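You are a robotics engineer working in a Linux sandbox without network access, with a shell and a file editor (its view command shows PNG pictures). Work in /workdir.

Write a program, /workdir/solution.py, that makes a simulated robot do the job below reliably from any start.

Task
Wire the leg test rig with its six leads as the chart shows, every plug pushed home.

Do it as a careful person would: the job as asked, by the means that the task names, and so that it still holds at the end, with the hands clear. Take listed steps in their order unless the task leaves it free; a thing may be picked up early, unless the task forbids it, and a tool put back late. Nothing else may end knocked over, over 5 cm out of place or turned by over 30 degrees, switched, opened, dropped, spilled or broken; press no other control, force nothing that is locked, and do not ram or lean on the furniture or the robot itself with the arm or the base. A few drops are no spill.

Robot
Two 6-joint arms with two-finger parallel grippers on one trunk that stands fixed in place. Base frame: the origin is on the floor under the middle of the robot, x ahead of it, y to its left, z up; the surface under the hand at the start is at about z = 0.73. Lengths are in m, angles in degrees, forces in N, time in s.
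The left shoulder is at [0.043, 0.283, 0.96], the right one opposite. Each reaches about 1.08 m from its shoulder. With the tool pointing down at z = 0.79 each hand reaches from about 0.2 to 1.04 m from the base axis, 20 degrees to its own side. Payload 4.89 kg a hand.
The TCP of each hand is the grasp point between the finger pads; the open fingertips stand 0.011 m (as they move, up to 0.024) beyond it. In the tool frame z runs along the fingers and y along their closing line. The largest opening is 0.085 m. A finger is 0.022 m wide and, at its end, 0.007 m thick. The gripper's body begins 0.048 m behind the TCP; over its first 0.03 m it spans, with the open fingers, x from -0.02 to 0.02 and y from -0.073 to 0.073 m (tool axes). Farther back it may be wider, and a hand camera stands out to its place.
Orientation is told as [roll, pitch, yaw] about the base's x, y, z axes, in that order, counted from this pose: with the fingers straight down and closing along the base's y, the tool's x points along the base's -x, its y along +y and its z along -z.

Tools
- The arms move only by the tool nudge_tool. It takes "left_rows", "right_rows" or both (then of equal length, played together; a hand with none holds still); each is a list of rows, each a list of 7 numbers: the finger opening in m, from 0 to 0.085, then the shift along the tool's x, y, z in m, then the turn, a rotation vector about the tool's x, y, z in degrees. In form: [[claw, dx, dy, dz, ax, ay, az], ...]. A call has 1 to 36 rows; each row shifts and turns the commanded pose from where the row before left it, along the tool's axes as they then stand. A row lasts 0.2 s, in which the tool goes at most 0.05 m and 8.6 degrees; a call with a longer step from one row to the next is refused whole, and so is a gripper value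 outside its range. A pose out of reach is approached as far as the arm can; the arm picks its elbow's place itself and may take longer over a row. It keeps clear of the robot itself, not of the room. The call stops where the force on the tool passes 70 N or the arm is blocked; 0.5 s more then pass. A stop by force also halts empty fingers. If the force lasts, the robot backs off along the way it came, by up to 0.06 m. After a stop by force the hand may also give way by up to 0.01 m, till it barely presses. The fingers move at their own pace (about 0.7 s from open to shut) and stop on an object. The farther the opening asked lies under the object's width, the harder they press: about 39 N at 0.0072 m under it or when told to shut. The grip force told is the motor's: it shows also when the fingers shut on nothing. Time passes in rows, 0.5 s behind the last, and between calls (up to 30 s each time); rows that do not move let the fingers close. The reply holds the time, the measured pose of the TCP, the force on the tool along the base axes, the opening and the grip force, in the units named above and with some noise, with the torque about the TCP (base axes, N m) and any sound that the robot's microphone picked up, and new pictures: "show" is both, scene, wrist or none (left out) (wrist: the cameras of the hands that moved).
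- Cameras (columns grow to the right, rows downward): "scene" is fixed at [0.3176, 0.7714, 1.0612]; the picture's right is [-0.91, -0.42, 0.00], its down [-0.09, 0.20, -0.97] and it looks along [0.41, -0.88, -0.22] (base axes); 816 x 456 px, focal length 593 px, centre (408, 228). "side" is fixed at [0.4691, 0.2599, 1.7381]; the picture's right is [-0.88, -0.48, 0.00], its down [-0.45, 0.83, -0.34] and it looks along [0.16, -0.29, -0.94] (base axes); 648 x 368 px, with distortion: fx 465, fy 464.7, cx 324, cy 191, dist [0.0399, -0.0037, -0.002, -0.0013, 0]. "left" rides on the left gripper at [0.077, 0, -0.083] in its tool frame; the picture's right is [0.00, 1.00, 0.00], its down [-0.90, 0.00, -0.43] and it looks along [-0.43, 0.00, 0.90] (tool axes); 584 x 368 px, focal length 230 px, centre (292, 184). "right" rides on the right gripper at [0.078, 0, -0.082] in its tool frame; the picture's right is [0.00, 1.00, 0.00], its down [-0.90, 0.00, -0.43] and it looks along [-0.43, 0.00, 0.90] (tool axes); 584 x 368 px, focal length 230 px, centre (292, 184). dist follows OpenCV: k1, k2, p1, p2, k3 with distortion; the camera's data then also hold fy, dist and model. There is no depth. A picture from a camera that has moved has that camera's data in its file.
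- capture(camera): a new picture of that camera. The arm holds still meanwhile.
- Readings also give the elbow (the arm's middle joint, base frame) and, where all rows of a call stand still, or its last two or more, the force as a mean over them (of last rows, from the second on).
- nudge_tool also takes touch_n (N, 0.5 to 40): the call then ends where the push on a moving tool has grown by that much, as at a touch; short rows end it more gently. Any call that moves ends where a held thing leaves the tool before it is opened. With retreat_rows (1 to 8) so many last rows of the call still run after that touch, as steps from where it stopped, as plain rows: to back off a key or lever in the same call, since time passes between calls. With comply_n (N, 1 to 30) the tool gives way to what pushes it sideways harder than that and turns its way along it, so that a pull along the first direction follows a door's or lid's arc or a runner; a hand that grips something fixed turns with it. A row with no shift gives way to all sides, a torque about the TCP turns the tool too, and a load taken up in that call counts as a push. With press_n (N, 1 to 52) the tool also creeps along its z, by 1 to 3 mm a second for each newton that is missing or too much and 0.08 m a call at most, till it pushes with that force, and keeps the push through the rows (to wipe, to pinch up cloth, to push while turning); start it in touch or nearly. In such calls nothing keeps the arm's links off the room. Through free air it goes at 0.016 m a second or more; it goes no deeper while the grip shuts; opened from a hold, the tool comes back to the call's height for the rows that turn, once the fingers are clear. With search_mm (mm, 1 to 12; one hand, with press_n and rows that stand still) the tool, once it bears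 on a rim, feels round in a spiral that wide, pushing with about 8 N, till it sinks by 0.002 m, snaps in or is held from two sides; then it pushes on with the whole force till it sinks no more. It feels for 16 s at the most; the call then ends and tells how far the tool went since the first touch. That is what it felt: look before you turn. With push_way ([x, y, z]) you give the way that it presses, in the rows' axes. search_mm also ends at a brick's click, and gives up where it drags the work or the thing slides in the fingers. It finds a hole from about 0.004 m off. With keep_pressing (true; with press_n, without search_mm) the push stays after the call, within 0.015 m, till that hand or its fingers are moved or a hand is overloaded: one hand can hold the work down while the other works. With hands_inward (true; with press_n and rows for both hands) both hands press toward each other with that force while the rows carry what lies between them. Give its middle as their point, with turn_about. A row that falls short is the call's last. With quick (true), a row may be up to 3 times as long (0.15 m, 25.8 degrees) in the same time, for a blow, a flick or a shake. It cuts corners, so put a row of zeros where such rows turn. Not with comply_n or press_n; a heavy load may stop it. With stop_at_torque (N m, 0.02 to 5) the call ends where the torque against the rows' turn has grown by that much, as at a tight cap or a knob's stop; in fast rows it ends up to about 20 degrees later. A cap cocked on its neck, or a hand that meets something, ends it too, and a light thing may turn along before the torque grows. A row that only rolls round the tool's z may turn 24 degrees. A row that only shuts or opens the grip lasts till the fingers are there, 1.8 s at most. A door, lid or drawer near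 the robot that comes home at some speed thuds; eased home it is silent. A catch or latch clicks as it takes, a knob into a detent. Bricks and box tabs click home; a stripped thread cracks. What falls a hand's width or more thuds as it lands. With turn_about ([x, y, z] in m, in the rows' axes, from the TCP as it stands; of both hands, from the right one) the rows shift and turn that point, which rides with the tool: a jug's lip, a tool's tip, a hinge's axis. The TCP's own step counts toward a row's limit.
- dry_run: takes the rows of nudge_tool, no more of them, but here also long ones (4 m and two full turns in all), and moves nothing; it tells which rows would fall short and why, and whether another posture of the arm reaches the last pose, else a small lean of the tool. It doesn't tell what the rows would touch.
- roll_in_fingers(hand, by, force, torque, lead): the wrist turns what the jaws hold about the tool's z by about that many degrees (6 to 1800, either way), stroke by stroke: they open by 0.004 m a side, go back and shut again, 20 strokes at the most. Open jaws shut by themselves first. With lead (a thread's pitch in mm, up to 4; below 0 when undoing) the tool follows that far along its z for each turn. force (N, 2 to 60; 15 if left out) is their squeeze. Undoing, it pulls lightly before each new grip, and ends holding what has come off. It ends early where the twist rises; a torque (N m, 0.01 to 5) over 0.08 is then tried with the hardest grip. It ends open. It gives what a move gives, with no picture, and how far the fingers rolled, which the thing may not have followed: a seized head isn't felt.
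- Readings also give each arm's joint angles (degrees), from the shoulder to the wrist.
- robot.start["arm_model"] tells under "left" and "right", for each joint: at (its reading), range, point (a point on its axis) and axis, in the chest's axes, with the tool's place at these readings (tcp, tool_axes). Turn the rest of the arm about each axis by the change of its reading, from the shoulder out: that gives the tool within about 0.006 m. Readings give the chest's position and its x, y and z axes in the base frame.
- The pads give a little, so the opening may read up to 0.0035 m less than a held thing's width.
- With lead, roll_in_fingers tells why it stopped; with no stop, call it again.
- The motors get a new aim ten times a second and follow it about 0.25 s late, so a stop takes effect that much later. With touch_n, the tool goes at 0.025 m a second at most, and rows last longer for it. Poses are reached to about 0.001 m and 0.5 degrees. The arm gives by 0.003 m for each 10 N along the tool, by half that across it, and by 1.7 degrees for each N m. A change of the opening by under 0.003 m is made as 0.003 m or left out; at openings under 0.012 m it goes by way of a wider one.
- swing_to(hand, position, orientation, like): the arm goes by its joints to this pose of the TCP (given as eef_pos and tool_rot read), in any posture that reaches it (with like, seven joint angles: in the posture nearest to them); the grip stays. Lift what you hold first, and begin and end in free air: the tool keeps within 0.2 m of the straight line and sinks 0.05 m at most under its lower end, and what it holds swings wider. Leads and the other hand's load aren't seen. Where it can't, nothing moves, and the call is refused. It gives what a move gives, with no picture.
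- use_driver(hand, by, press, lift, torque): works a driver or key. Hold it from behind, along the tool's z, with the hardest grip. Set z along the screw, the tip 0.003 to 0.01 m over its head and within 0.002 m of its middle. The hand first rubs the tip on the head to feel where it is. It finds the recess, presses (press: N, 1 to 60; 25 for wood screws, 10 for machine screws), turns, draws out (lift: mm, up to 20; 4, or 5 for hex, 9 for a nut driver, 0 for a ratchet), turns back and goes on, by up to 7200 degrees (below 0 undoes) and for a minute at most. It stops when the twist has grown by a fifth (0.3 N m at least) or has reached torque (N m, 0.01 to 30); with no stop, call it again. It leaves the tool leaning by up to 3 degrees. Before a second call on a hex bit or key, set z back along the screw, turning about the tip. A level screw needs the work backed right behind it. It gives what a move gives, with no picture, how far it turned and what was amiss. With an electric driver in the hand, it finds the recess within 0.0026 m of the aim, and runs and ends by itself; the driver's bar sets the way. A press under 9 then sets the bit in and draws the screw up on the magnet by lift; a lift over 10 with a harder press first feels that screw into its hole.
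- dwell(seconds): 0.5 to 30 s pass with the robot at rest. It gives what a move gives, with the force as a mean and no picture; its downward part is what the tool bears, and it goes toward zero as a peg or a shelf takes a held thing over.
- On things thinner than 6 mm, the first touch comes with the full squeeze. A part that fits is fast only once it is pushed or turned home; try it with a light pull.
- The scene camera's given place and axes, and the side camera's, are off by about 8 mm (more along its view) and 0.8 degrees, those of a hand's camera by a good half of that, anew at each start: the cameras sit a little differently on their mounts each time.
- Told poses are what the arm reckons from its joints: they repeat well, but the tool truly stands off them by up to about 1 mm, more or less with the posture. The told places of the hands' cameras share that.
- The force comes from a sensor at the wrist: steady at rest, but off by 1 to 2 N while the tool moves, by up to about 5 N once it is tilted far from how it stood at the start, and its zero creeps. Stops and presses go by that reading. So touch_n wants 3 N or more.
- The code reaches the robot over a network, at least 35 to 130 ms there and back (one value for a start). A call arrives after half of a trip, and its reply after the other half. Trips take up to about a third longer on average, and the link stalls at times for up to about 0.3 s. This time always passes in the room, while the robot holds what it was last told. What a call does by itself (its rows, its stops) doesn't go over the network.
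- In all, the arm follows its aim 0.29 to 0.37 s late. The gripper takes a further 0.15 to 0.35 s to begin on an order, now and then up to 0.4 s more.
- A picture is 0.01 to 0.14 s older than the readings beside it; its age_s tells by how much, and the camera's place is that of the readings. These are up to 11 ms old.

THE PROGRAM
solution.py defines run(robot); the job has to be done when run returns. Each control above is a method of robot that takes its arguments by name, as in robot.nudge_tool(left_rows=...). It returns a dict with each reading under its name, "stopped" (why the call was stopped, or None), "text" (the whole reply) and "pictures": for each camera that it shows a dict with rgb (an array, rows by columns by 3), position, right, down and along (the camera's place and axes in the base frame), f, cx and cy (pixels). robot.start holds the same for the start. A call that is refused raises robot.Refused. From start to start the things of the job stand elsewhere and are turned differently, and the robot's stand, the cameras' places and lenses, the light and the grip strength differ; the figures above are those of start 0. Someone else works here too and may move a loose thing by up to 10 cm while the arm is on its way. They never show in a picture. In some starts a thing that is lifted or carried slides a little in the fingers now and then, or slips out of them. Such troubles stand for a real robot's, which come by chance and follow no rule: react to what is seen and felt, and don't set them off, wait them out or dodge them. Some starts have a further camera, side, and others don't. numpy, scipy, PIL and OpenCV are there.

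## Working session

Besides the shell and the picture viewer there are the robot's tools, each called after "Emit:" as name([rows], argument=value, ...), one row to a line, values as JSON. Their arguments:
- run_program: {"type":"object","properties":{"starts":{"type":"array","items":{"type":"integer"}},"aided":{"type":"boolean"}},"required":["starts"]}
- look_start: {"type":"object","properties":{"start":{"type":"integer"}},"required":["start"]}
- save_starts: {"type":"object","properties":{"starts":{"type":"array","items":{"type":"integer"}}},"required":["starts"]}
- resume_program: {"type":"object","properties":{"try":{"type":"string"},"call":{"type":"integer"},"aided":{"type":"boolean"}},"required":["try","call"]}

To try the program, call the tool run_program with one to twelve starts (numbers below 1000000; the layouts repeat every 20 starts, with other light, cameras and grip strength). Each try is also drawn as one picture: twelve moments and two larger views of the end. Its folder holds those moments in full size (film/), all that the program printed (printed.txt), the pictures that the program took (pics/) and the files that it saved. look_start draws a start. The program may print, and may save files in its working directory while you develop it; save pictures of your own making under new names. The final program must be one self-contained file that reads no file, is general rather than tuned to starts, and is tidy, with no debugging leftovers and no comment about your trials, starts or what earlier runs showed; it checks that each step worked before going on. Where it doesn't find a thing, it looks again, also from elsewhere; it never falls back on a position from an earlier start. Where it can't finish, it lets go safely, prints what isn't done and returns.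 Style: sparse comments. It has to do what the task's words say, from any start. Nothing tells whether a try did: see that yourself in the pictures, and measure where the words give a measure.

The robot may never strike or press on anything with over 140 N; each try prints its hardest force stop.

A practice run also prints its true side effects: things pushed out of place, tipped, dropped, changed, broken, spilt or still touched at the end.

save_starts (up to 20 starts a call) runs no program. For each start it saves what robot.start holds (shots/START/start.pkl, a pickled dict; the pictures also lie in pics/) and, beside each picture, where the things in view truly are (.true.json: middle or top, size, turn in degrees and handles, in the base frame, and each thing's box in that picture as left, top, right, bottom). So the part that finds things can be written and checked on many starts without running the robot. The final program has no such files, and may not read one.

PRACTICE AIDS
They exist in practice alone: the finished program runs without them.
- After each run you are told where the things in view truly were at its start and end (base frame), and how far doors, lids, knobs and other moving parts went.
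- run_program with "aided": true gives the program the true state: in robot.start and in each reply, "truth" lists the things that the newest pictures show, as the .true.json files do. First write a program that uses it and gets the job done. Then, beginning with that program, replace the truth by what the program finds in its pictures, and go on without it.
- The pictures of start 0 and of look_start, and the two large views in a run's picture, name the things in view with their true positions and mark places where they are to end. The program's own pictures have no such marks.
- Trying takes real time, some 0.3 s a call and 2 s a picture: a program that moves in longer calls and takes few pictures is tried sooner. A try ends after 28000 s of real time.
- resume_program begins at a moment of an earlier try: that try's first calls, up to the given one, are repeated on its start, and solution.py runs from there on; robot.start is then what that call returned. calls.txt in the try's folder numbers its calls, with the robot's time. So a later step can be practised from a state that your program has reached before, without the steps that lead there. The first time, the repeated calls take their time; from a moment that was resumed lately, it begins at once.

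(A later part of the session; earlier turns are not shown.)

View /workdir/v/b.png

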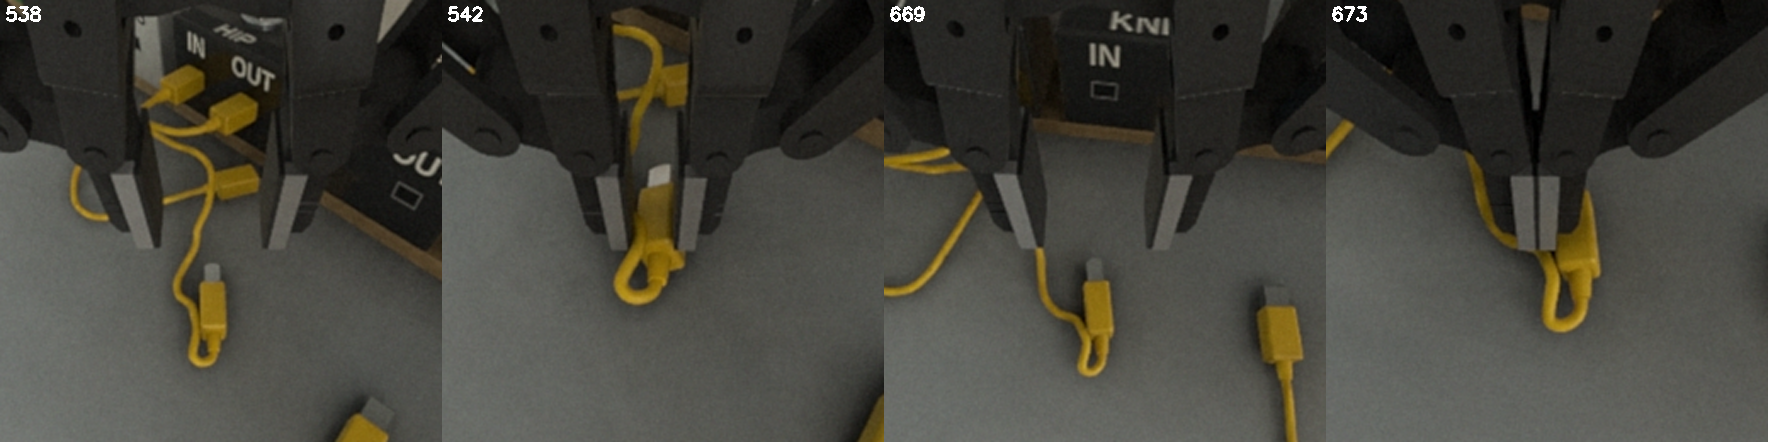

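View /workdir/v/a.png

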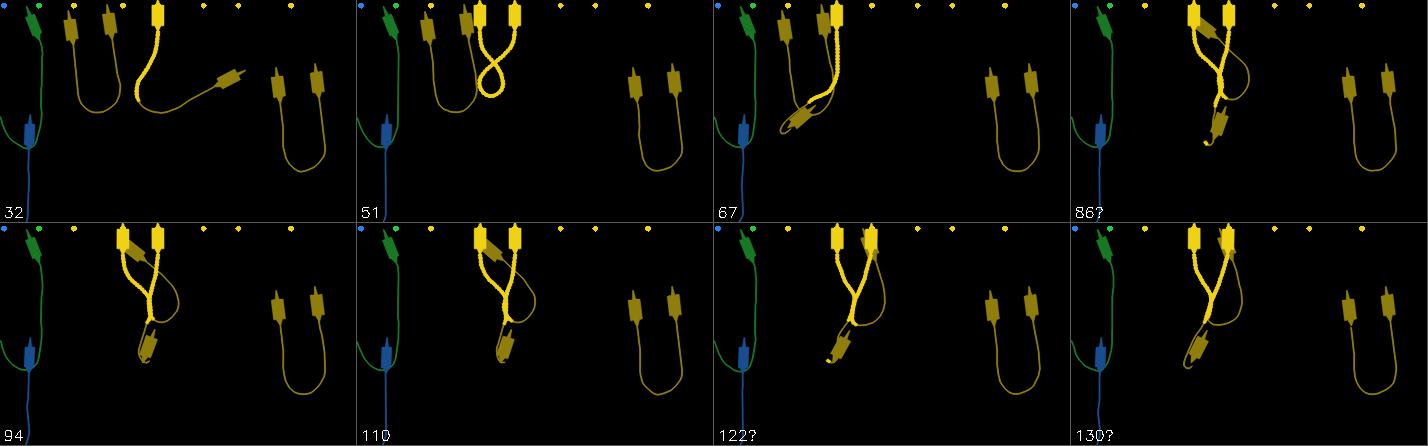

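```bash
cd /workdir && ls && wc -l src/*.py && cat src/70_hand.py
```

```text
ba0.py
base.py
build.py
dev.py
ds.py
ed.py
keep
mont.py
pics
pv.py
runs
sc.py
seated.npy
shots
sol.py
solution.py
src
src_009
src_011
src_012
start0
summ.py
t1.py
t10.py
t11.py
t12.py
t13.py
t14.py
t15.py
t16.py
t17.py
t18.py
t19.py
t2.py
t20.py
t21.py
t3.py
t4.py
t5.py
t6.py
t7.py
t8.py
t9.py
v
  110 src/10_base.py
   65 src/20_view.py
   92 src/30_arm.py
  161 src/40_rig.py
   91 src/50_plug.py
  251 src/55_scene.py
  256 src/60_plan.py
  199 src/70_hand.py
  106 src/80_run.py
   13 src/collect.py
   40 src/faults.py
   39 src/faults2.py
   20 src/faults3.py
   58 src/logger.py
 1501 total
HOVER, CARRY = 0.115, 0.063


def drawn_back(hand, z):
    """The tool's pose, moved along its own axis to a height."""
    return shifted(hand, hand[:3, 2] * (z - hand[2, 3]) / hand[2, 2])


def flattened(pose):
    """A plug that lies nearly flat on the table lies quite flat."""
    if abs(pose[2, 0]) < 0.07 and pose[2, 3] < 0.0087:
        return frame((*pose[:2, 3], THICK / 2), heading(pose))
    return pose


def descend(arm, hand):
    """Brings the open fingers down round something and shuts them, unless they meet a thing on the way."""
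    hand = hand @ frame((0, -arm.offset, 0))
    arm.move(drawn_back(hand, HOVER), drawn_back(hand, hand[2, 3] + 0.03))
    reply = arm.move(hand, touch_n=5)
    print('  down', reply['stopped'] is not None, ((arm.pose - hand)[:3, 3] * 1000).round(1), arm.force.round(1))
    if norm(arm.pose[:3, 3] - hand[:3, 3]) > 0.003:
        return False
    arm.claw = 0
    arm.move()
    return True


def let_go(arm, opening):
    arm.claw = opening
    arm.move()
    arm.move(drawn_back(arm.aimed, max(HOVER, arm.aimed[2, 3])))


def tow(arm, start, end):
    """Grips a cable and draws it over the table."""
    arm.claw = CABLE_OPENING
    if descend(arm, start) and arm.gap > 0.0008:
        reply = arm.move(shifted(start, (0, 0, TOW_HEIGHT)), end, touch_n=5)
        print('  towed', reply['stopped'] is not None, arm.gap, arm.force.round(1))
    print('  tow gap', arm.gap)
    let_go(arm, CABLE_OPENING)


class Grip:
    """One plug in one hand, from taking it to letting it go."""

    def __init__(self, arm, plug, grip):
        self.arm, self.plug, self.colour, self.grip = arm, plug, plug.colour, grip
        self.opening = WIDE[plug.colour] + GRIPS[grip, 2]
        self.held = self.seen = None

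    @property
    def square(self):
        return -0.0013 < self.arm.gap - WIDE[self.colour] < 0.0008

    @property
    def holding(self):
        # A bus plug may also be held on its side or across its edges.
        return self.square or self.colour == YELLOW and THICK - 0.0013 < self.arm.gap < np.hypot(WIDE[YELLOW], THICK)

    @property
    def pose(self):
        return self.arm.pose @ self.held

    def move(self, *poses, **options):
        return self.arm.move(*(pose @ inverse(self.held) for pose in poses), **options)

    def take(self):
        """Looks whether the plug is still there and shuts the fingers on it."""
        arm, pose = self.arm, self.plug.pose
        arm.claw = self.opening
        view = arm.look(drawn_back(grip_poses(pose)[self.grip], HOVER))
        if self.plug.socket is None:
            pose, match = fit_plug(self.colour, flattened(pose), [view], (0.003, 0.003, 0.0003, 0.01, 0.01, 0.1))
            print('  hover', round(match, 2), ((pose - self.plug.pose)[:3, 3] * 1000).round(1))
            if match < 0.25 or norm(pose[:3, 3] - self.plug.place) > 0.006:
                return False
            pose = flattened(pose)
        else:
            pose = frame((pose[0, 3], *SOCKETS[self.plug.socket, 1:]))
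        if descend(arm, grip_poses(pose)[self.grip]):
            view = arm.look()
            print('  gap', arm.gap, arm.force.round(1))
            if self.holding:
                self.find_in_hand(view, pose)
                return True
        let_go(arm, self.opening)
        return False

    def find_in_hand(self, view, pose):
        # The fingers have centred the plug and set it square; its place along them is open.
        local = inverse(view.hand) @ pose
        self.held = frame((local[0, 3], self.arm.offset, local[2, 3]),
                          pitch=np.degrees(np.arctan2(-local[2, 0], local[0, 0])))
        pose, match = fit_plug(self.colour, view.hand @ self.held, [view], (0.002, 0.001, 0.0001, 0.002, 0.002, 0.002))
        print('  held', round(match, 2), ((inverse(view.hand @ self.held) @ pose)[:3, 3] * 1000).round(1))
        self.held = self.held @ frame(((inverse(view.hand @ self.held) @ pose)[0, 3], 0, 0))
        self.seen = self.sight(view, self.held)[0]

    def sight(self, view, guess):
        pose, match = fit_plug(self.colour, view.hand @ guess, [view], (0.0015, 0.001, 0.0015, 0.003, 0.06, 0.003))
        local = inverse(view.hand) @ pose
        if match > 0.45:
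            self.arm.offsets.append(local[1, 3])
            self.held[1, 3] = self.arm.offset
        return local, match

    def has_slid(self, view):
        now, match = self.sight(view, self.seen)
        points = plug_parts(self.colour)[0]
        before, after = (view.project(apply(view.hand @ held, points)) for held in (self.seen, now))
        print('  slid', round(match, 2), abs(after - before)[:, 1].max().round(1), ((inverse(self.seen) @ now)[:3, 3] * 1000).round(1),
              'y', (now[1, 3] * 1000).round(2), round(self.arm.offset * 1000, 2))
        return match < 0.3 or abs(after - before)[:, 1].max() > 3.5

    def has_hooked(self, view):
        """Whether a cable of another colour lies across the front of the plug."""
        over = lattice(np.linspace(0.008, BODY / 2 + PIN[self.colour], 12), (-0.003, 0, 0.003), (0.004, 0.007))
        uv = view.project(apply(view.hand @ self.held, over)[None])
        shares = [(sample(view.colours[c], uv) > 0.6).mean() for c in range(4) if c != self.colour]
        print('  hooked', round(max(shares), 2))
        return max(shares) > 0.08

    def slide_back(self, by):
        here = self.arm.aimed @ self.held
        if by > 0:
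            reply = self.move(shifted(here, frame(yaw=heading(here))[:3, :3] @ (-by, 0, 0.001)), touch_n=6)
            print('  slide', round(by, 3), reply['stopped'] is not None)

    def carry(self, goal):
        """Lifts the plug over all else to a pose; stops if its cable pulls or the plug is lost."""
        here = self.arm.aimed @ self.held
        if here[0, 3] > -0.03 and here[2, 3] > 0.03:
            self.move(shifted(here, (-0.036 - here[0, 3], 0, 0)), step=0.003, touch_n=25)
        start = self.arm.aimed
        lifted = drawn_back(start, start[2, 3] + max(CARRY - (start @ self.held)[2, 3], 0)) @ self.held
        clear = shifted(lifted, (min(0, -0.04 - lifted[0, 3]), 0, 0))
        reply = self.move(lifted, clear, shifted(goal, (0, 0, CARRY - goal[2, 3])), goal, touch_n=6.5)
        print('  carry', reply['stopped'], self.arm.gap, self.arm.force.round(1))
        return not reply['stopped'] and self.holding

    def put_down(self, goal):
        """Lays the plug flat on the table, or on what lies there, and lets go; tells whether it got to the goal."""
        if self.arm.gap < WIDE[self.colour] - 0.0013:
            goal, self.opening = shifted(goal, (0, 0, 0.01)) @ frame(roll=next(self.arm.leans)), 0.021
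        arrived = self.holding and self.carry(shifted(goal, (0, 0, 0.02)))
        if self.holding:
            here = self.arm.aimed
            lowest = 0.0015 + abs(here[2, :3]) @ (0.011, self.opening / 2 + 0.0075, finger_reach(THICK))
            self.arm.move(shifted(here, (0, 0, lowest - here[2, 3])), touch_n=4)
        let_go(self.arm, self.opening)
        return arrived

    def socket_shift(self, view, k):
        """How far the socket, seen between the fingers, lies to the side of where it is expected."""
        pin = lattice((0, BODY / 2 + PIN[self.colour]), (-0.006, 0.006), (-0.004, 0.004))
        parts = [apply(view.hand, p) for p in gripper_parts(view.gap)[:2]] + [apply(view.hand @ self.held, pin)]
        score = socket_match(view, k, 0.003, view.cover(parts))
        shift, match = (np.zeros(3), 0) if score is None else peak(score)
        print('  socket', round(match, 2), (shift * 1000).round(2))
        return shift[1] if match > 0.7 else 0

    def insert(self, k):
        """Takes the plug to a socket and feels its pin in; gives the pose at which it would be home."""
        home, pin = seat(self.colour, k).pose, PIN[self.colour]
        eye = apply(inverse(self.held), (0.077, 0, -0.083))
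        if not self.carry(shifted(home, (-pin - 0.002 - 0.01 * (0.027 - eye[0]) / eye[2], 0, 0))):
            return None
        view = self.arm.look()
        if not self.square or self.has_slid(view) or self.has_hooked(view):
            return None
        side = self.socket_shift(view, k)
        for dy, dz in ((0, 0), (0.0012, 0), (-0.0012, 0), (0, 0.002), (0, -0.002)):
            aim = shifted(home, (0, side + dy, dz))
            ready = shifted(aim, (-pin - 0.004, 0, 0))
            self.move(ready)
            print('  ready', ((ready - self.pose)[:3, 3] * 1000).round(2), self.arm.force.round(1))
            reply = self.move(shifted(aim, (-0.003, 0, 0)), step=0.0015, touch_n=10)
            print('  push1', reply['stopped'] is not None, ((aim - self.pose)[:3, 3] * 1000).round(1), self.arm.force.round(1))
            if not self.square:
                return None
            if not reply['stopped'] or aim[0, 3] - self.pose[0, 3] < max(pin - 0.0035, 0.0075):
                return aim
            self.move(ready)
        return None

    def push_home(self, home):
        """Pushes ever harder until the plug clicks or is all the way in, and lets go; tells whether it clicked."""
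        arm, clicks = self.arm, self.arm.clicks
        for beyond in (0.0035, 0.006, 0.0085):
            reply = self.move(shifted(home, (beyond, 0, 0)), step=0.0012, rest=1, touch_n=32)
            print('  push2', reply['stopped'] is not None, reply.get('heard'), ((home - self.pose)[:3, 3] * 1000).round(1), arm.force.round(1))
            if arm.clicks > clicks or reply['stopped'] or beyond > 0.005 and self.pose[0, 3] > home[0, 3]:
                break
        arm.move(shifted(arm.pose, (0.001, 0, 0)))
        let_go(arm, self.opening)
        print('  click', arm.clicks - clicks)
        return arm.clicks > clicks
```

```bash
cd /workdir && cat src/80_run.py && cat src/10_base.py && cat src/30_arm.py
```

```text
PARKED = {'left': tool((-0.2, 0.12, 0.22)), 'right': tool((-0.2, -0.76, 0.22))}
PARTNER = dict(CHART) | {b: a for a, b in CHART}
MOST_MOVES = 45


class Wiring:
    """Looks, makes the one move that is due, and looks again."""

    def __init__(self, arms):
        self.arms = arms
        self.plugs, self.failures, self.pushes = [], [], Counter()

    def is_home(self, plug):
        # A push without a click is repeated; a small gap that stays after further pushes is the picture's error.
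        pushes = self.pushes[plug.socket]
        return pushes >= 1 and -BODY / 2 - plug.place[0] < np.interp(pushes, (1, 3), (0.0007, 0.0022))

    def open_pairs(self):
        home = [p for p in self.plugs if p.socket is not None and self.is_home(p)]
        joined = {(p.socket, p.mate.socket) for p in home if p.mate in home}
        return [pair for pair in CHART if pair not in joined]

    def misplaced(self):
        """The plugs in sockets that keep a lead from joining one pair of the chart."""
        seated = {p.socket: p for p in self.plugs if p.socket is not None and p.mate}
        return [p for k, p in seated.items()
                if p.mate.socket not in (None, PARTNER[k]) or seated.get(PARTNER[k], p.mate) is not p.mate]

    def arm_for(self, plug):
        arm, idle = self.arms[::-1] if plug.colour == YELLOW else self.arms
        move({idle: [PARKED[idle.side]], arm: [tool((-0.1, MIDDLE[arm.side], 0.17))]})
        return arm

    def mend(self, planner, plug, pull):
        """Takes a plug in its socket anew, to push it home or to pull it out."""
        print('MEND', COLOURS[plug.colour], plug.socket, pull, GRIPS[planner.grip(plug)[0]], round(planner.grip(plug)[1], 1))
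        hold = Grip(self.arm_for(plug), plug, planner.grip(plug)[0])
        if not hold.take():
            self.failures.append(plug.place)
            self.pushes[plug.socket] += 0.5
        elif pull:
            hold.put_down(planner.free_place(plug))
        else:
            here = hold.arm.aimed @ hold.held
            hold.push_home(shifted(here, (-BODY / 2 - here[0, 3], 0, 0)))
            self.pushes[plug.socket] += 1

    def fetch(self, planner, plug, k):
        """Takes a loose plug to its socket or out of the way; tows it where the fingers have no room."""
        arm, (grip, cost) = self.arm_for(plug), planner.grip(plug)
        print('MOVE', COLOURS[plug.colour], plug.place.round(3), round(heading(plug.pose)), '->', k, GRIPS[grip], round(cost, 1),
              ['%s%d:%.1f' % ('RBGY'[p.colour], k, c) for p, k, _, c in planner.rest(frozenset())[1]])
        cost += 2 * BLOCKED * (k is not None and planner.threaded(plug, k))
        if cost > BLOCKED:
            effort, start, end = planner.tow(plug)
            print('  TOW?', round(cost, 1), round(effort, 1), start is not None and (start[:3, 3].round(3), end[:3, 3].round(3)))
            if effort < cost + BLOCKED:
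                tow(arm, start, end)
                self.failures.append(start[:3, 3])
                return
        hold = Grip(arm, plug, grip)
        if hold.take():
            hold.slide_back(planner.overhang(plug))
            home = hold.insert(k) if k is not None and hold.square else None
            if home is not None:
                self.pushes[k] = int(hold.push_home(home))
                return
            if hold.put_down(planner.free_place(plug)) and k is None:
                return
        self.failures.append(plug.place)

    def work(self):
        for count in range(MOST_MOVES + 1):
            self.plugs, covers, sure = survey(self.arms, self.plugs)
            print('scene', len(self.plugs), [(p.socket, round((p.place[0] + BODY / 2) * 1000, 1)) for p in self.plugs if p.socket is not None])
            if count == MOST_MOVES or not self.open_pairs():
                return
            planner = Planner(self.plugs, covers, self.failures)
            short = [p for p in self.plugs if p.socket is not None and not self.is_home(p)]
            if sure and self.misplaced():
                self.mend(planner, self.misplaced()[-1], pull=True)
            elif short:
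                self.mend(planner, short[0], pull=self.pushes[short[0].socket] >= 3)
            else:
                plug, k = planner.next_move()
                if plug is None:
                    return
                self.fetch(planner, plug, k)


def run(robot):
    arms = Arm(robot, 'left'), Arm(robot, 'right')
    wiring = Wiring(arms)
    try:
        if not (locate_rig(arms) and calibrate(arms)):
            print('Not done: the rig and its sockets were not found; no lead is wired.')
            return
        wiring.work()
        move({arm: [PARKED[arm.side]] for arm in arms})
    except robot.Refused as refusal:
        print(f'A move was refused: {refusal}')
        for arm in arms:
            arm.aim = arm.measured
            let_go(arm, max(arm.claw, 0.03))
    for a, b in wiring.open_pairs():
        print(f'Not done: the {COLOURS[SOCKET_COLOUR[a]]} lead from {SOCKET_NAMES[a]} to {SOCKET_NAMES[b]}.')
"""Wires the leg test rig.

All planning is done in the rig's frame: the origin lies on the table under the
battery's socket, x points into the rig, y to its left and z up.
"""
import itertools
from collections import Counter
from functools import cache, cached_property

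import cv2
import numpy as np
from scipy import ndimage
from scipy.optimize import least_squares
from scipy.spatial import cKDTree
from scipy.spatial.transform import Rotation

TABLE_Z = 0.73
RED, BLUE, GREEN, YELLOW = range(4)
COLOURS = ('red', 'blue', 'green', 'yellow')

SOCKET_NAMES = ('BATTERY OUT', 'FOOT OUT', 'TILT OUT', 'POWER', 'FOOT', 'TILT', 'BUS',
                'HIP IN', 'HIP OUT', 'KNEE IN', 'KNEE OUT', 'ANKLE IN')
SOCKETS = np.array([(0, -s / 1000, 0.042) for s in
                    (0, 70, 135, 205, 255, 305, 355, 425, 475, 540, 590, 665)])
SOCKET_COLOUR = (RED, BLUE, GREEN) * 2 + (YELLOW,) * 6
CHART = ((0, 3), (1, 4), (2, 5), (6, 7), (8, 9), (10, 11))
BOXES = ((-0.03, 0.03), (-0.095, -0.045), (-0.16, -0.11), (-0.385, -0.175),
         (-0.5, -0.4), (-0.615, -0.515), (-0.7, -0.63))
BOARD_TOP, BOX_TOP = 0.012, 0.072
RIG_LEFT, RIG_RIGHT = 0.031, -0.701

FINGERS_DOWN = np.diag([-1.0, 1.0, -1.0])


def frame(xyz=(0, 0, 0), yaw=0.0, pitch=0.0, roll=0.0):
    T = np.eye(4)
    T[:3, :3] = Rotation.from_euler('xyz', [roll, pitch, yaw], degrees=True).as_matrix()
    T[:3, 3] = xyz
    return T


def tool(xyz=(0, 0, 0), yaw=0.0, pitch=0.0, roll=0.0):
    T = frame(xyz, yaw, pitch, roll)
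    T[:3, :3] = T[:3, :3] @ FINGERS_DOWN
    return T


def twist(v):
    T = np.eye(4)
    T[:3, :3] = Rotation.from_rotvec(v[3:6]).as_matrix()
    T[:3, 3] = v[:3]
    return T


def shifted(T, by):
    T = T.copy()
    T[:3, 3] += by
    return T


def heading(pose):
    return np.degrees(np.arctan2(pose[1, 0], pose[0, 0]))


def apply(T, points):
    return np.asarray(points) @ T[:3, :3].T + T[:3, 3]


inverse = np.linalg.inv
norm = np.linalg.norm


def lattice(*axes):
    return np.stack(np.meshgrid(*axes, indexing='ij'), -1).reshape(-1, len(axes))


def sample(image, uv, smooth=cv2.INTER_LINEAR):
    """Reads an image at a 2-d array of (column, row) places; zero outside."""
    return cv2.remap(image, np.ascontiguousarray(uv, np.float32), None, smooth)


def box_corners(box):
    return lattice((0, 0.062), box, (BOARD_TOP, BOX_TOP))


def finger_reach(gap):
    return np.sqrt(0.0575 ** 2 - (gap / 2 - 0.0055) ** 2) - 0.033


def gripper_parts(gap):
    """Corners of the gripper's convex parts in the tool frame."""
    y, z = gap / 2, finger_reach(gap)
    knuckle, heel = (y + 0.0077, z - 0.0445), (y + 0.0257, z - 0.051)
    crank = (0.0552 + 0.08 * gap, -0.0635 - 0.28 * gap)

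    def link(a, b, radius=0.007):
        return [(p[0] + radius * np.cos(t), p[1] + radius * np.sin(t))
                for p in (a, b) for t in np.arange(8) * np.pi / 4]

    outlines = [(0.011, [(y, z), (y + 0.0075, z), (y + 0.0135, z - 0.02),
                         (y + 0.0135, z - 0.0375), (y, z - 0.0375)]),
                (0.0135, link(knuckle, heel)),
                (0.0135, link(heel, crank)),
                (0.0135, link(crank, (0.0306, -0.0835))),
                (0.0195, link(knuckle, (0.0132, -0.0775)))]
    parts = [np.array([(x, side * v, w) for x in (-half, half) for v, w in outline])
             for half, outline in outlines for side in (1, -1)]
    parts.append(np.concatenate([lattice((-0.02, 0.02), (-0.03, 0.03), (-0.062,)),
                                 lattice((-0.03, 0.03), (-0.042, 0.042), (-0.08,))]))
    return parts
class Arm:
    def __init__(self, robot, side):
        self.robot, self.side = robot, side
        self.rig = frame((0, 0, TABLE_Z))
        self.mount = np.zeros(6)
        self.offsets, self.clicks = [0.0], 0
        self.leans = itertools.cycle((58, -58))
        self.read(robot.start)
        self.aim, self.claw = self.measured, min(self.gap, 0.085)

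    def read(self, reply):
        roll, pitch, yaw = reply[self.side + '_tool_rot']
        self.measured = tool(reply[self.side + '_eef_pos'], yaw, pitch, roll)
        self.gap = reply[self.side + '_finger_gap']
        self.base_force = np.array(reply[self.side + '_wrist_force'])
        self.clicks += 'snap' in str(reply.get('heard'))

    @property
    def pose(self):
        return inverse(self.rig) @ self.measured

    @property
    def aimed(self):
        return inverse(self.rig) @ self.aim

    @property
    def force(self):
        return self.rig[:3, :3].T @ self.base_force

    @property
    def offset(self):
        """How far the middle of the fingers is seen beside the told place of the tool."""
        return np.median(self.offsets)

    def rows(self, way, step):
        """Rows that take the commanded pose through the poses of a way."""
        rows, now = [], self.aim
        for goal in way:
            goal = self.rig @ goal
            shift = goal[:3, 3] - now[:3, 3]
            turn = Rotation.from_matrix(now[:3, :3].T @ goal[:3, :3]).as_rotvec()
            count = int(max(norm(shift) / step, np.degrees(norm(turn)) / 7.5)) + 1
            for i in range(count):
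                axes = now[:3, :3] @ Rotation.from_rotvec(turn * i / count).as_matrix()
                rows.append([self.claw, *(axes.T @ shift / count), *np.degrees(turn / count)])
            now = goal
        return rows

    def follow(self, rows, reply):
        self.read(reply)
        for row in rows:
            self.aim = self.aim @ twist(np.r_[row[1:4], np.radians(row[4:])])
        if reply['stopped']:
            self.aim = self.measured

    def resync(self):
        """In free air, draws the reckoned command toward the measured pose."""
        miss = inverse(self.aim) @ self.measured
        share = 1 if norm(miss[:3, 3]) > 0.003 else 0.4
        self.aim = self.aim @ twist(share * np.r_[miss[:3, 3], Rotation.from_matrix(miss[:3, :3]).as_rotvec()])

    def move(self, *way, **options):
        return move({self: way}, **options)

    def look(self, *way, **options):
        return look({self: way}, **options)[0]


def move(ways, step=0.04, rest=0, show='none', **options):
    """Moves one or both arms; ends at the first stop and gives the last reply."""
    plans = {arm: arm.rows(way, step) for arm, way in ways.items()}
    count = max(1, max(map(len, plans.values())) + rest)
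    for arm, rows in plans.items():
        rows += [[arm.claw] + [0] * 6] * (count - len(rows))
    for first in range(0, count, 36):
        part = {arm: np.array(rows[first:first + 36], float).tolist() for arm, rows in plans.items()}
        reply = next(iter(ways)).robot.nudge_tool(
            **{arm.side + '_rows': rows for arm, rows in part.items()},
            show=show if first + 36 >= count else 'none', **options)
        for arm, rows in part.items():
            arm.follow(rows, reply)
        if reply['stopped']:
            break
    return reply


def look(ways, **options):
    pictures = move(ways, rest=2, show='wrist', **options).get('pictures', {})
    for arm in ways:
        arm.resync()
    return [View(arm, pictures.get(arm.side) or
                 arm.robot.capture(camera=arm.side)['pictures'][arm.side]) for arm in ways]
```

```bash
cd /workdir && cat src/40_rig.py src/20_view.py src/50_plug.py
```

```text
def find_rig(view):
    """Rough place of the rig in the view's frame, from its three coloured boxes."""
    probes = []
    for c in (RED, BLUE, GREEN):
        y, half = np.mean(BOXES[c]), np.ptp(BOXES[c]) / 2
        across = y + np.array([-1, 0, 1]) * (half - 0.005)
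        inside = np.concatenate([lattice([0], across, [0.018, 0.036]),
                                 lattice([0.03, 0.05], across, [BOX_TOP])])
        outside = np.concatenate([lattice([-0.008], across, [0.004]),
                                  lattice([0.072], across, [BOX_TOP]),
                                  lattice([0.015, 0.045], [y - half - 0.007, y + half + 0.007], [BOX_TOP])])
        probes.append((cv2.GaussianBlur(np.float32(view.colours[c] > 0.4), (0, 0), 1), inside, outside))

    def best(xs, ys, yaws):
        found = []
        places = lattice(xs, ys, [0])
        for yaw in yaws:
            turn = frame(yaw=yaw)
            scores = [np.subtract(*(sample(image, view.project(places[:, None] + apply(turn, p))).mean(1)
                                    for p in (inside, outside))) for image, inside, outside in probes]
            i = np.sum(scores, 0).argmax()
            found.append((np.sum(scores, 0)[i], np.min(scores, 0)[i], *places[i, :2], yaw))
        return max(found)

    *_, x, y, yaw = best(np.arange(0.5, 1.05, 0.007), np.arange(-0.1, 0.65, 0.007), range(-30, 31, 4))
    near = np.arange(-0.012, 0.0121, 0.0015)
    _, worst, x, y, yaw = best(x + near, y + near, yaw + np.arange(-6, 6.1, 1))
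    return frame((x, y, 0), yaw) if worst > 0.45 else None


FACE_PIXEL = 0.0003


def socket_pattern(k):
    half = (0.0095, 0.0075) if k >= 6 else (0.0062, 0.0062)
    u, v = np.meshgrid(*(np.arange(-n, n + 1) * FACE_PIXEL for n in np.int32(np.divide(half, FACE_PIXEL))))
    if k >= 6:
        edge = np.maximum(abs(u) - 0.0063, abs(v) - 0.0045)
    else:
        edge = np.hypot(u, v) - (0.0032 if SOCKET_COLOUR[k] == RED else 0.0022)
    hole, rim = np.float32(edge < 0), np.float32((edge >= 0) & (edge < 0.001))
    return rim - 0.15 * hole if k >= 7 else -hole if k >= 3 else 0.3 * rim - hole


def socket_match(view, k, window, hidden=None):
    """Correlation with a socket's look over shifts (right, down) on the rig's face."""
    pixel = norm(view.camera[:3, 3] - SOCKETS[k]) / view.f
    pattern = cv2.GaussianBlur(socket_pattern(k), (0, 0), 0.6 * pixel / FACE_PIXEL)
    v, u = (np.arange(-n, n + 1) * FACE_PIXEL
            for n in np.array(pattern.shape) // 2 + round(window / FACE_PIXEL))
    u, v = np.meshgrid(u, v)
    uv = view.project(SOCKETS[k] - np.stack([0 * u, u, v], -1))
    if uv.min() < 0 or (uv > view.size - 1).any():
        return None
    patch = sample(view.rgb.max(2).astype(np.float32), uv, cv2.INTER_CUBIC)
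    if hidden is not None:
        hidden = sample(np.float32(hidden), uv) > 0.3
        if hidden.mean() > 0.6:
            return None
        patch[hidden] = np.median(patch[~hidden])
    return cv2.matchTemplate(patch, pattern, cv2.TM_CCOEFF_NORMED)


def peak(score):
    """The best shift on the face and its score; no score where it lies at the window's edge."""
    j, i = np.unravel_index(score.argmax(), score.shape)
    if not (0 < j < score.shape[0] - 1 and 0 < i < score.shape[1] - 1):
        return np.zeros(3), 0
    fine = [(a - c) / (2 * (a - 2 * b + c) - 1e-9) for a, b, c in (score[j, i - 1:i + 2], score[j - 1:j + 2, i])]
    u, v = (np.array([i, j]) + fine - len(score) // 2) * FACE_PIXEL
    return np.array([0, -u, -v]), score[j, i]


def sight_sockets(view, window):
    """Pixel places of the sockets that a view shows, found first as a group."""
    view.refresh()
    in_sight = sample(np.float32(view.free), view.project(SOCKETS[None]))[0] > 0.9
    in_sight &= norm(SOCKETS - view.camera[:3, 3], axis=1) < 0.37
    matches = {k: m for k in np.flatnonzero(in_sight) if (m := socket_match(view, k, window)) is not None}
    if len(matches) < 2:
        return []
    slack = np.ones((17, 17), np.uint8)
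    together = cv2.GaussianBlur(sum(cv2.dilate(np.maximum(m, 0) ** 2, slack) for m in matches.values()), (0, 0), 4)
    j, i = np.unravel_index(together.argmax(), together.shape)
    near = np.zeros_like(together)
    near[max(j - 12, 0):j + 13, max(i - 12, 0):i + 13] = 1
    found = [(k, *peak(m * near)) for k, m in matches.items()]
    found = [(view, k, view.project(SOCKETS[k] + shift)) for k, shift, score in found if score > 0.68]
    return found if len(found) >= 2 else []


def adjust(arm, sightings, expected, doubt):
    """Fits the rig's place and the camera's seat on the hand to sightings of sockets; gives those that fit."""
    views = {}
    for view, k, uv in sightings:
        views.setdefault(view, []).append((k, *uv))
    views = {view: np.array(rows) for view, rows in views.items()}
    spread = np.array([doubt, doubt, 0.0005, 100 * doubt, 0.005, 0.005, 0.008, 0.008, 0.008, 0.008])

    def misses(x):
        rig, mount = expected @ frame(x[:3], x[3]), twist(x[4:])
        return np.concatenate([view.project(SOCKETS[rows[:, 0].astype(int)], inverse(view.told @ mount) @ rig)
                               - rows[:, 1:] for view, rows in views.items()])

    def cost(x):
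        prior = x + np.eye(10)[2] * (expected[2, 3] - TABLE_Z)
        miss = misses(x) / 0.4
        return np.r_[(miss / (1 + miss ** 2 / 4) ** 0.3).ravel(), prior / spread]

    now = inverse(expected) @ arm.rig
    x = least_squares(cost, np.r_[now[:3, 3], heading(now), arm.mount], x_scale=spread).x
    arm.rig, arm.mount = expected @ frame(x[:3], x[3]), x[4:]
    return [sighting for sighting, miss in zip(sightings, norm(misses(x), axis=1)) if miss < 1.2]


def settle(arm, views, expected, doubt):
    """Calibrates a hand's camera; sockets look alike, so the best of several first guesses counts."""
    found = []
    for depth, first in ((0, 0), (-0.01, 1), (0.01, 1), (0, 4)):
        arm.rig, arm.mount, sightings = expected, np.eye(6)[2] * depth, []
        for view in views[first:] + views[:first]:
            if seen := sight_sockets(view, 0.012 if len(sightings) > 8 else 0.02):
                sightings += seen
                adjust(arm, sightings, expected, doubt)
        sightings = [s for view in views for s in sight_sockets(view, 0.004)]
        sightings = sightings and adjust(arm, sightings, expected, doubt)
        if norm((arm.rig - expected)[:3, 3]) < 0.01 + 2 * doubt:
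            found.append((sightings, arm.rig, arm.mount))
    sightings, arm.rig, arm.mount = max(found, key=lambda f: len(f[0]), default=([], expected, np.zeros(6)))
    return len(sightings) >= 25


# Places of the tool, from the middle of a hand's half of the rig: x, y, z, yaw, pitch.
CALIBRATION_POSES = ((-0.10, 0.0, 0.15, 0, -32), (-0.06, 0.06, 0.115, 0, -30),
                     (-0.06, 0.03, 0.115, -35, -30), (-0.06, -0.03, 0.115, 35, -30),
                     (-0.025, -0.05, 0.125, 0, -5), (-0.04, -0.05, 0.085, 0, -45),
                     (-0.04, 0.05, 0.085, 0, -45))
MIDDLE = {'left': -0.15, 'right': -0.51}


def locate_rig(arms):
    left, right = arms
    for x, y, pitch in ((0.52, 0.22, -32), (0.48, 0.3, -38), (0.55, 0.12, -25), (0.45, 0.2, -25)):
        view = look({left: [tool((x, y, 0.26), pitch=pitch)], right: [tool((x, -0.26, 0.26), pitch=pitch)]})[0]
        found = find_rig(view)
        if found is not None:
            left.rig = right.rig = left.rig @ found
            return True
    return False


def calibrate(arms):
    left, right = arms
    for attempt in range(3):
        views = []
        for x, y, z, yaw, pitch in CALIBRATION_POSES:
            place = np.array([x - 0.01 * attempt, y + 0.015 * attempt, z])
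            views += look({arm: [tool(place + (0, MIDDLE[arm.side], 0), yaw, pitch)] for arm in arms})
        if settle(left, views[::2], left.rig, 0.015) and settle(right, views[1::2], left.rig, 0.002):
            return True
    return False
def colour_strengths(rgb, free):
    """How strongly each pixel shows each lead colour: from 0 (grey) to 1, and as plain chroma."""
    image = cv2.GaussianBlur(rgb.astype(np.float32), (0, 0), 0.5)
    plain = image[free][::7]
    plain = plain[(plain.max(1) < 245) & (plain.min(1) > 12)]
    if len(plain) > 100:
        image /= np.median(plain / plain.mean(1, keepdims=True), axis=0)
    r, g, b = np.moveaxis(image, -1, 0)
    chroma = np.stack([(r - np.maximum(g, b)) / 0.72, (b - (r + g) / 2) / 0.58,
                       (g - (r + b) / 2) / 0.62, ((r + g) / 2 - b) / 0.75])
    strengths = chroma / (image.max(2) + 6)
    hue = cv2.cvtColor(image, cv2.COLOR_RGB2HSV)[..., 0]
    for c, (middle, width) in enumerate(((0, 22), (220, 35), (130, 45), (48, 24))):
        strengths[c] *= abs((hue - middle + 180) % 360 - 180) < width
    return np.clip(strengths, 0, 1), np.maximum(chroma, 0)


class View:
    """A picture of a hand's camera."""

    def __init__(self, arm, picture):
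        self.arm, self.rgb = arm, picture['rgb']
        self.told = np.eye(4)
        self.told[:3] = np.stack([picture[k] for k in ('right', 'down', 'along', 'position')], 1)
        self.f, self.centre = picture['f'], np.array([picture['cx'], picture['cy']])
        self.size = np.array(self.rgb.shape[1::-1])
        self.hand, self.gap = arm.pose, arm.gap
        self.refresh()
        self.free = self.cover([apply(self.hand, p) for p in gripper_parts(self.gap)], 3) == 0
        self.colours, self.chroma = colour_strengths(self.rgb, self.free)

    def refresh(self):
        self.camera = inverse(self.arm.rig) @ self.told @ twist(self.arm.mount)
        self.to_camera = inverse(self.camera)

    def project(self, points, to_camera=None):
        p = apply(self.to_camera if to_camera is None else to_camera, points)
        return self.centre + self.f * p[..., :2] / np.maximum(p[..., 2:], 0.005)

    def cover(self, parts, margin=0):
        mask = np.zeros(self.rgb.shape[:2], np.uint8)
        for part in parts:
            if apply(self.to_camera, part)[:, 2].max() > 0.005:
                hull = cv2.convexHull(np.round(self.project(part) * 4).astype(np.int32))
                cv2.fillConvexPoly(mask, hull, 1, shift=2)
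        return cv2.dilate(mask, np.ones((2 * margin + 1,) * 2, np.uint8))

    @cached_property
    def leads(self):
        """For each colour, where a lead shows and where one could show."""
        free = self.free
        if self.gap < 0.02:
            free = free | (self.cover([apply(self.hand, lattice((-0.03, 0.03), (-0.012, 0.012), (0, 0.03)))]) > 0)
        shown, known = self.colours.copy(), np.stack([free] * 4).astype(np.float32)
        board = self.cover([lattice((-0.005, 0.07), (y, y + 0.1), (0, BOARD_TOP))
                            for y in np.arange(RIG_RIGHT - 0.035, RIG_LEFT, 0.1)], 1) > 0
        shown[YELLOW, board] = np.clip((shown[YELLOW, board] - 0.55) / 0.4, 0, 1)
        others = [np.delete(shown, c, 0).max(0) for c in range(4)]
        rig = self.cover([box_corners(box) for box in BOXES], 2)
        for c in range(4):
            hidden = cv2.dilate(np.uint8(others[c] > 0.4) & ~rig, np.ones((3, 3), np.uint8))
            known[c] *= (hidden == 0) | (shown[c] > 0.5)
            if c != YELLOW:
                known[c] *= 1 - self.cover([box_corners(BOXES[c])], 2)
        return shown, known
# A plug's frame lies in the middle of its body, with x toward the pin.
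BODY, THICK, TAIL = 0.028, 0.013, 0.0235
WIDE = (0.013, 0.013, 0.013, 0.016)
PIN = (0.0095, 0.014, 0.014, 0.013)


@cache
def plug_parts(colour):
    half, bevel = np.array([BODY, WIDE[colour], THICK]) / 2, 0.0013
    corners = lattice((-1, 1), (-1, 1), (-1, 1))
    body = np.concatenate([corners * (half - bevel * (1 - axis)) for axis in np.eye(3)])
    relief = np.array([(x, radius * np.cos(t), radius * np.sin(t)) for t in np.arange(8) * np.pi / 4
                       for x, radius in ((-BODY / 2, 0.0043), (-TAIL, 0.0027))])
    return body, relief


def outline(colour, pose, view):
    """Points of a plug along its outline in a view, and the outline's normals there."""
    parts = plug_parts(colour)
    stub = lattice((-TAIL + 0.001, -TAIL - 0.006), (-0.0025, 0.0025), (-0.0025, 0.0025))
    hulls = []
    for part in (*parts, stub):
        uv = view.project(apply(pose, part))
        order = cv2.convexHull(uv.astype(np.float32), returnPoints=False)[:, 0]
        along = np.roll(uv[order], -1, 0) - uv[order]
        length = norm(along, axis=1)
        hulls.append((part[order], uv[order], along[:, ::-1] * (1, -1) / (length[:, None] + 1e-9), length))
    points, normals = [], []
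    for k, (corners, _, normal, length) in enumerate(hulls[:2]):
        edge = np.repeat(np.arange(len(corners)), np.int32(length / 1.7))
        share = (np.arange(len(edge)) - np.searchsorted(edge, edge) + 0.5) / np.int32(length / 1.7)[edge]
        p = corners[edge] + share[:, None] * (np.roll(corners, -1, 0) - corners)[edge]
        uv, keep = view.project(apply(pose, p)), np.ones(len(p), bool)
        for _, others, outward, _ in hulls[:k] + hulls[k + 1:]:
            keep &= ((uv[:, None] - others) * outward).sum(2).max(1, initial=-9) > 1.5
        points.append(p[keep])
        normals.append(normal[edge][keep])
    return np.concatenate(points), np.concatenate(normals)


def edge_offsets(view, colour, uv, normals, reach):
    """How far outside each place the colour ends (nan: it does not), and which places can be judged."""
    steps = np.arange(-reach - 2, reach + 2.1, 0.5)
    shown, known = (sample(image[colour], uv[:, None] + steps[:, None] * normals[:, None])
                    for image in view.leads)
    high = ndimage.maximum_filter1d(shown, 6, axis=1, origin=2)
    low = ndimage.minimum_filter1d(shown, 6, axis=1, origin=-3)
    level = (high + low) / 2
    falls = (shown[:, :-1] >= level[:, :-1]) & (shown[:, 1:] < level[:, 1:])
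    falls &= (high - low)[:, :-1] > np.maximum(0.3, 0.55 * high[:, :-1])
    falls &= ndimage.minimum_filter1d(known, 6, axis=1)[:, :-1] > 0.5
    over = shown - level
    places = steps[:-1] + 0.5 * over[:, :-1] / (over[:, :-1] - over[:, 1:] + 1e-6)
    places = np.where(falls & (abs(places) <= reach), places, np.inf)
    offsets = places[np.arange(len(uv)), abs(places).argmin(1)]
    found = np.isfinite(offsets)
    fine = np.where(found, offsets, 0)[:, None] + np.arange(-2.5, 1.6, 0.5)
    chroma = sample(view.chroma[colour], uv[:, None] + fine[..., None] * normals[:, None])
    share = np.clip((chroma - chroma[:, -1:]) / np.maximum(chroma[:, :1] - chroma[:, -1:], 1), 0, 1)
    offsets = fine[:, 0] + 0.5 * share.sum(1) - 0.25
    return np.where(found, offsets, np.nan), known[:, abs(steps) <= 1.5].min(1) > 0.5


def fit_plug(colour, start, views, spread=(0.005, 0.005, 0.004, 0.15, 0.2, 0.3), front=BODY):
    """Fits a plug's pose to its outline behind x = front; gives it with the share of the outline that is matched."""
    x, spread = np.zeros(6), np.array(spread)
    views = [v for v in views if apply(v.to_camera, start[:3, 3])[2] > 0.03
             and norm(v.camera[:3, 3] - start[:3, 3]) < 0.4]
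    for reach in (4, 4, 3, 2, 2):
        pose = start @ twist(x)
        slopes, misses, matched, judged = [np.diag(1 / spread)], [-x / spread], 0, 10
        for view in views:
            points, normals = outline(colour, pose, view)
            points, normals = points[points[:, 0] < front], normals[points[:, 0] < front]
            if not len(points):
                continue
            uv = view.project(apply(pose, points))
            offsets, valid = edge_offsets(view, colour, uv, normals, reach)
            found = np.isfinite(offsets)
            slope = np.stack([((view.project(apply(start @ twist(x + step), points)) - uv) * normals).sum(1)
                              for step in np.eye(6) * 1e-5], 1)[found] / 1e-5
            offsets = offsets[found]
            if len(offsets) > 12:
                offsets = offsets - np.clip(np.mean(offsets), -0.6, 0.6) * (reach < 4)
            weight = 0.8 / np.sqrt(1 + (offsets / (0.25 * reach)) ** 2)
            slopes.append(slope * weight[:, None])
            misses.append(offsets * weight)
            matched += (abs(offsets) < 0.9).sum()
            judged += (valid | found).sum()
        x = x + np.linalg.lstsq(np.concatenate(slopes), np.concatenate(misses), rcond=None)[0]
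    return start @ twist(x), matched / judged
```

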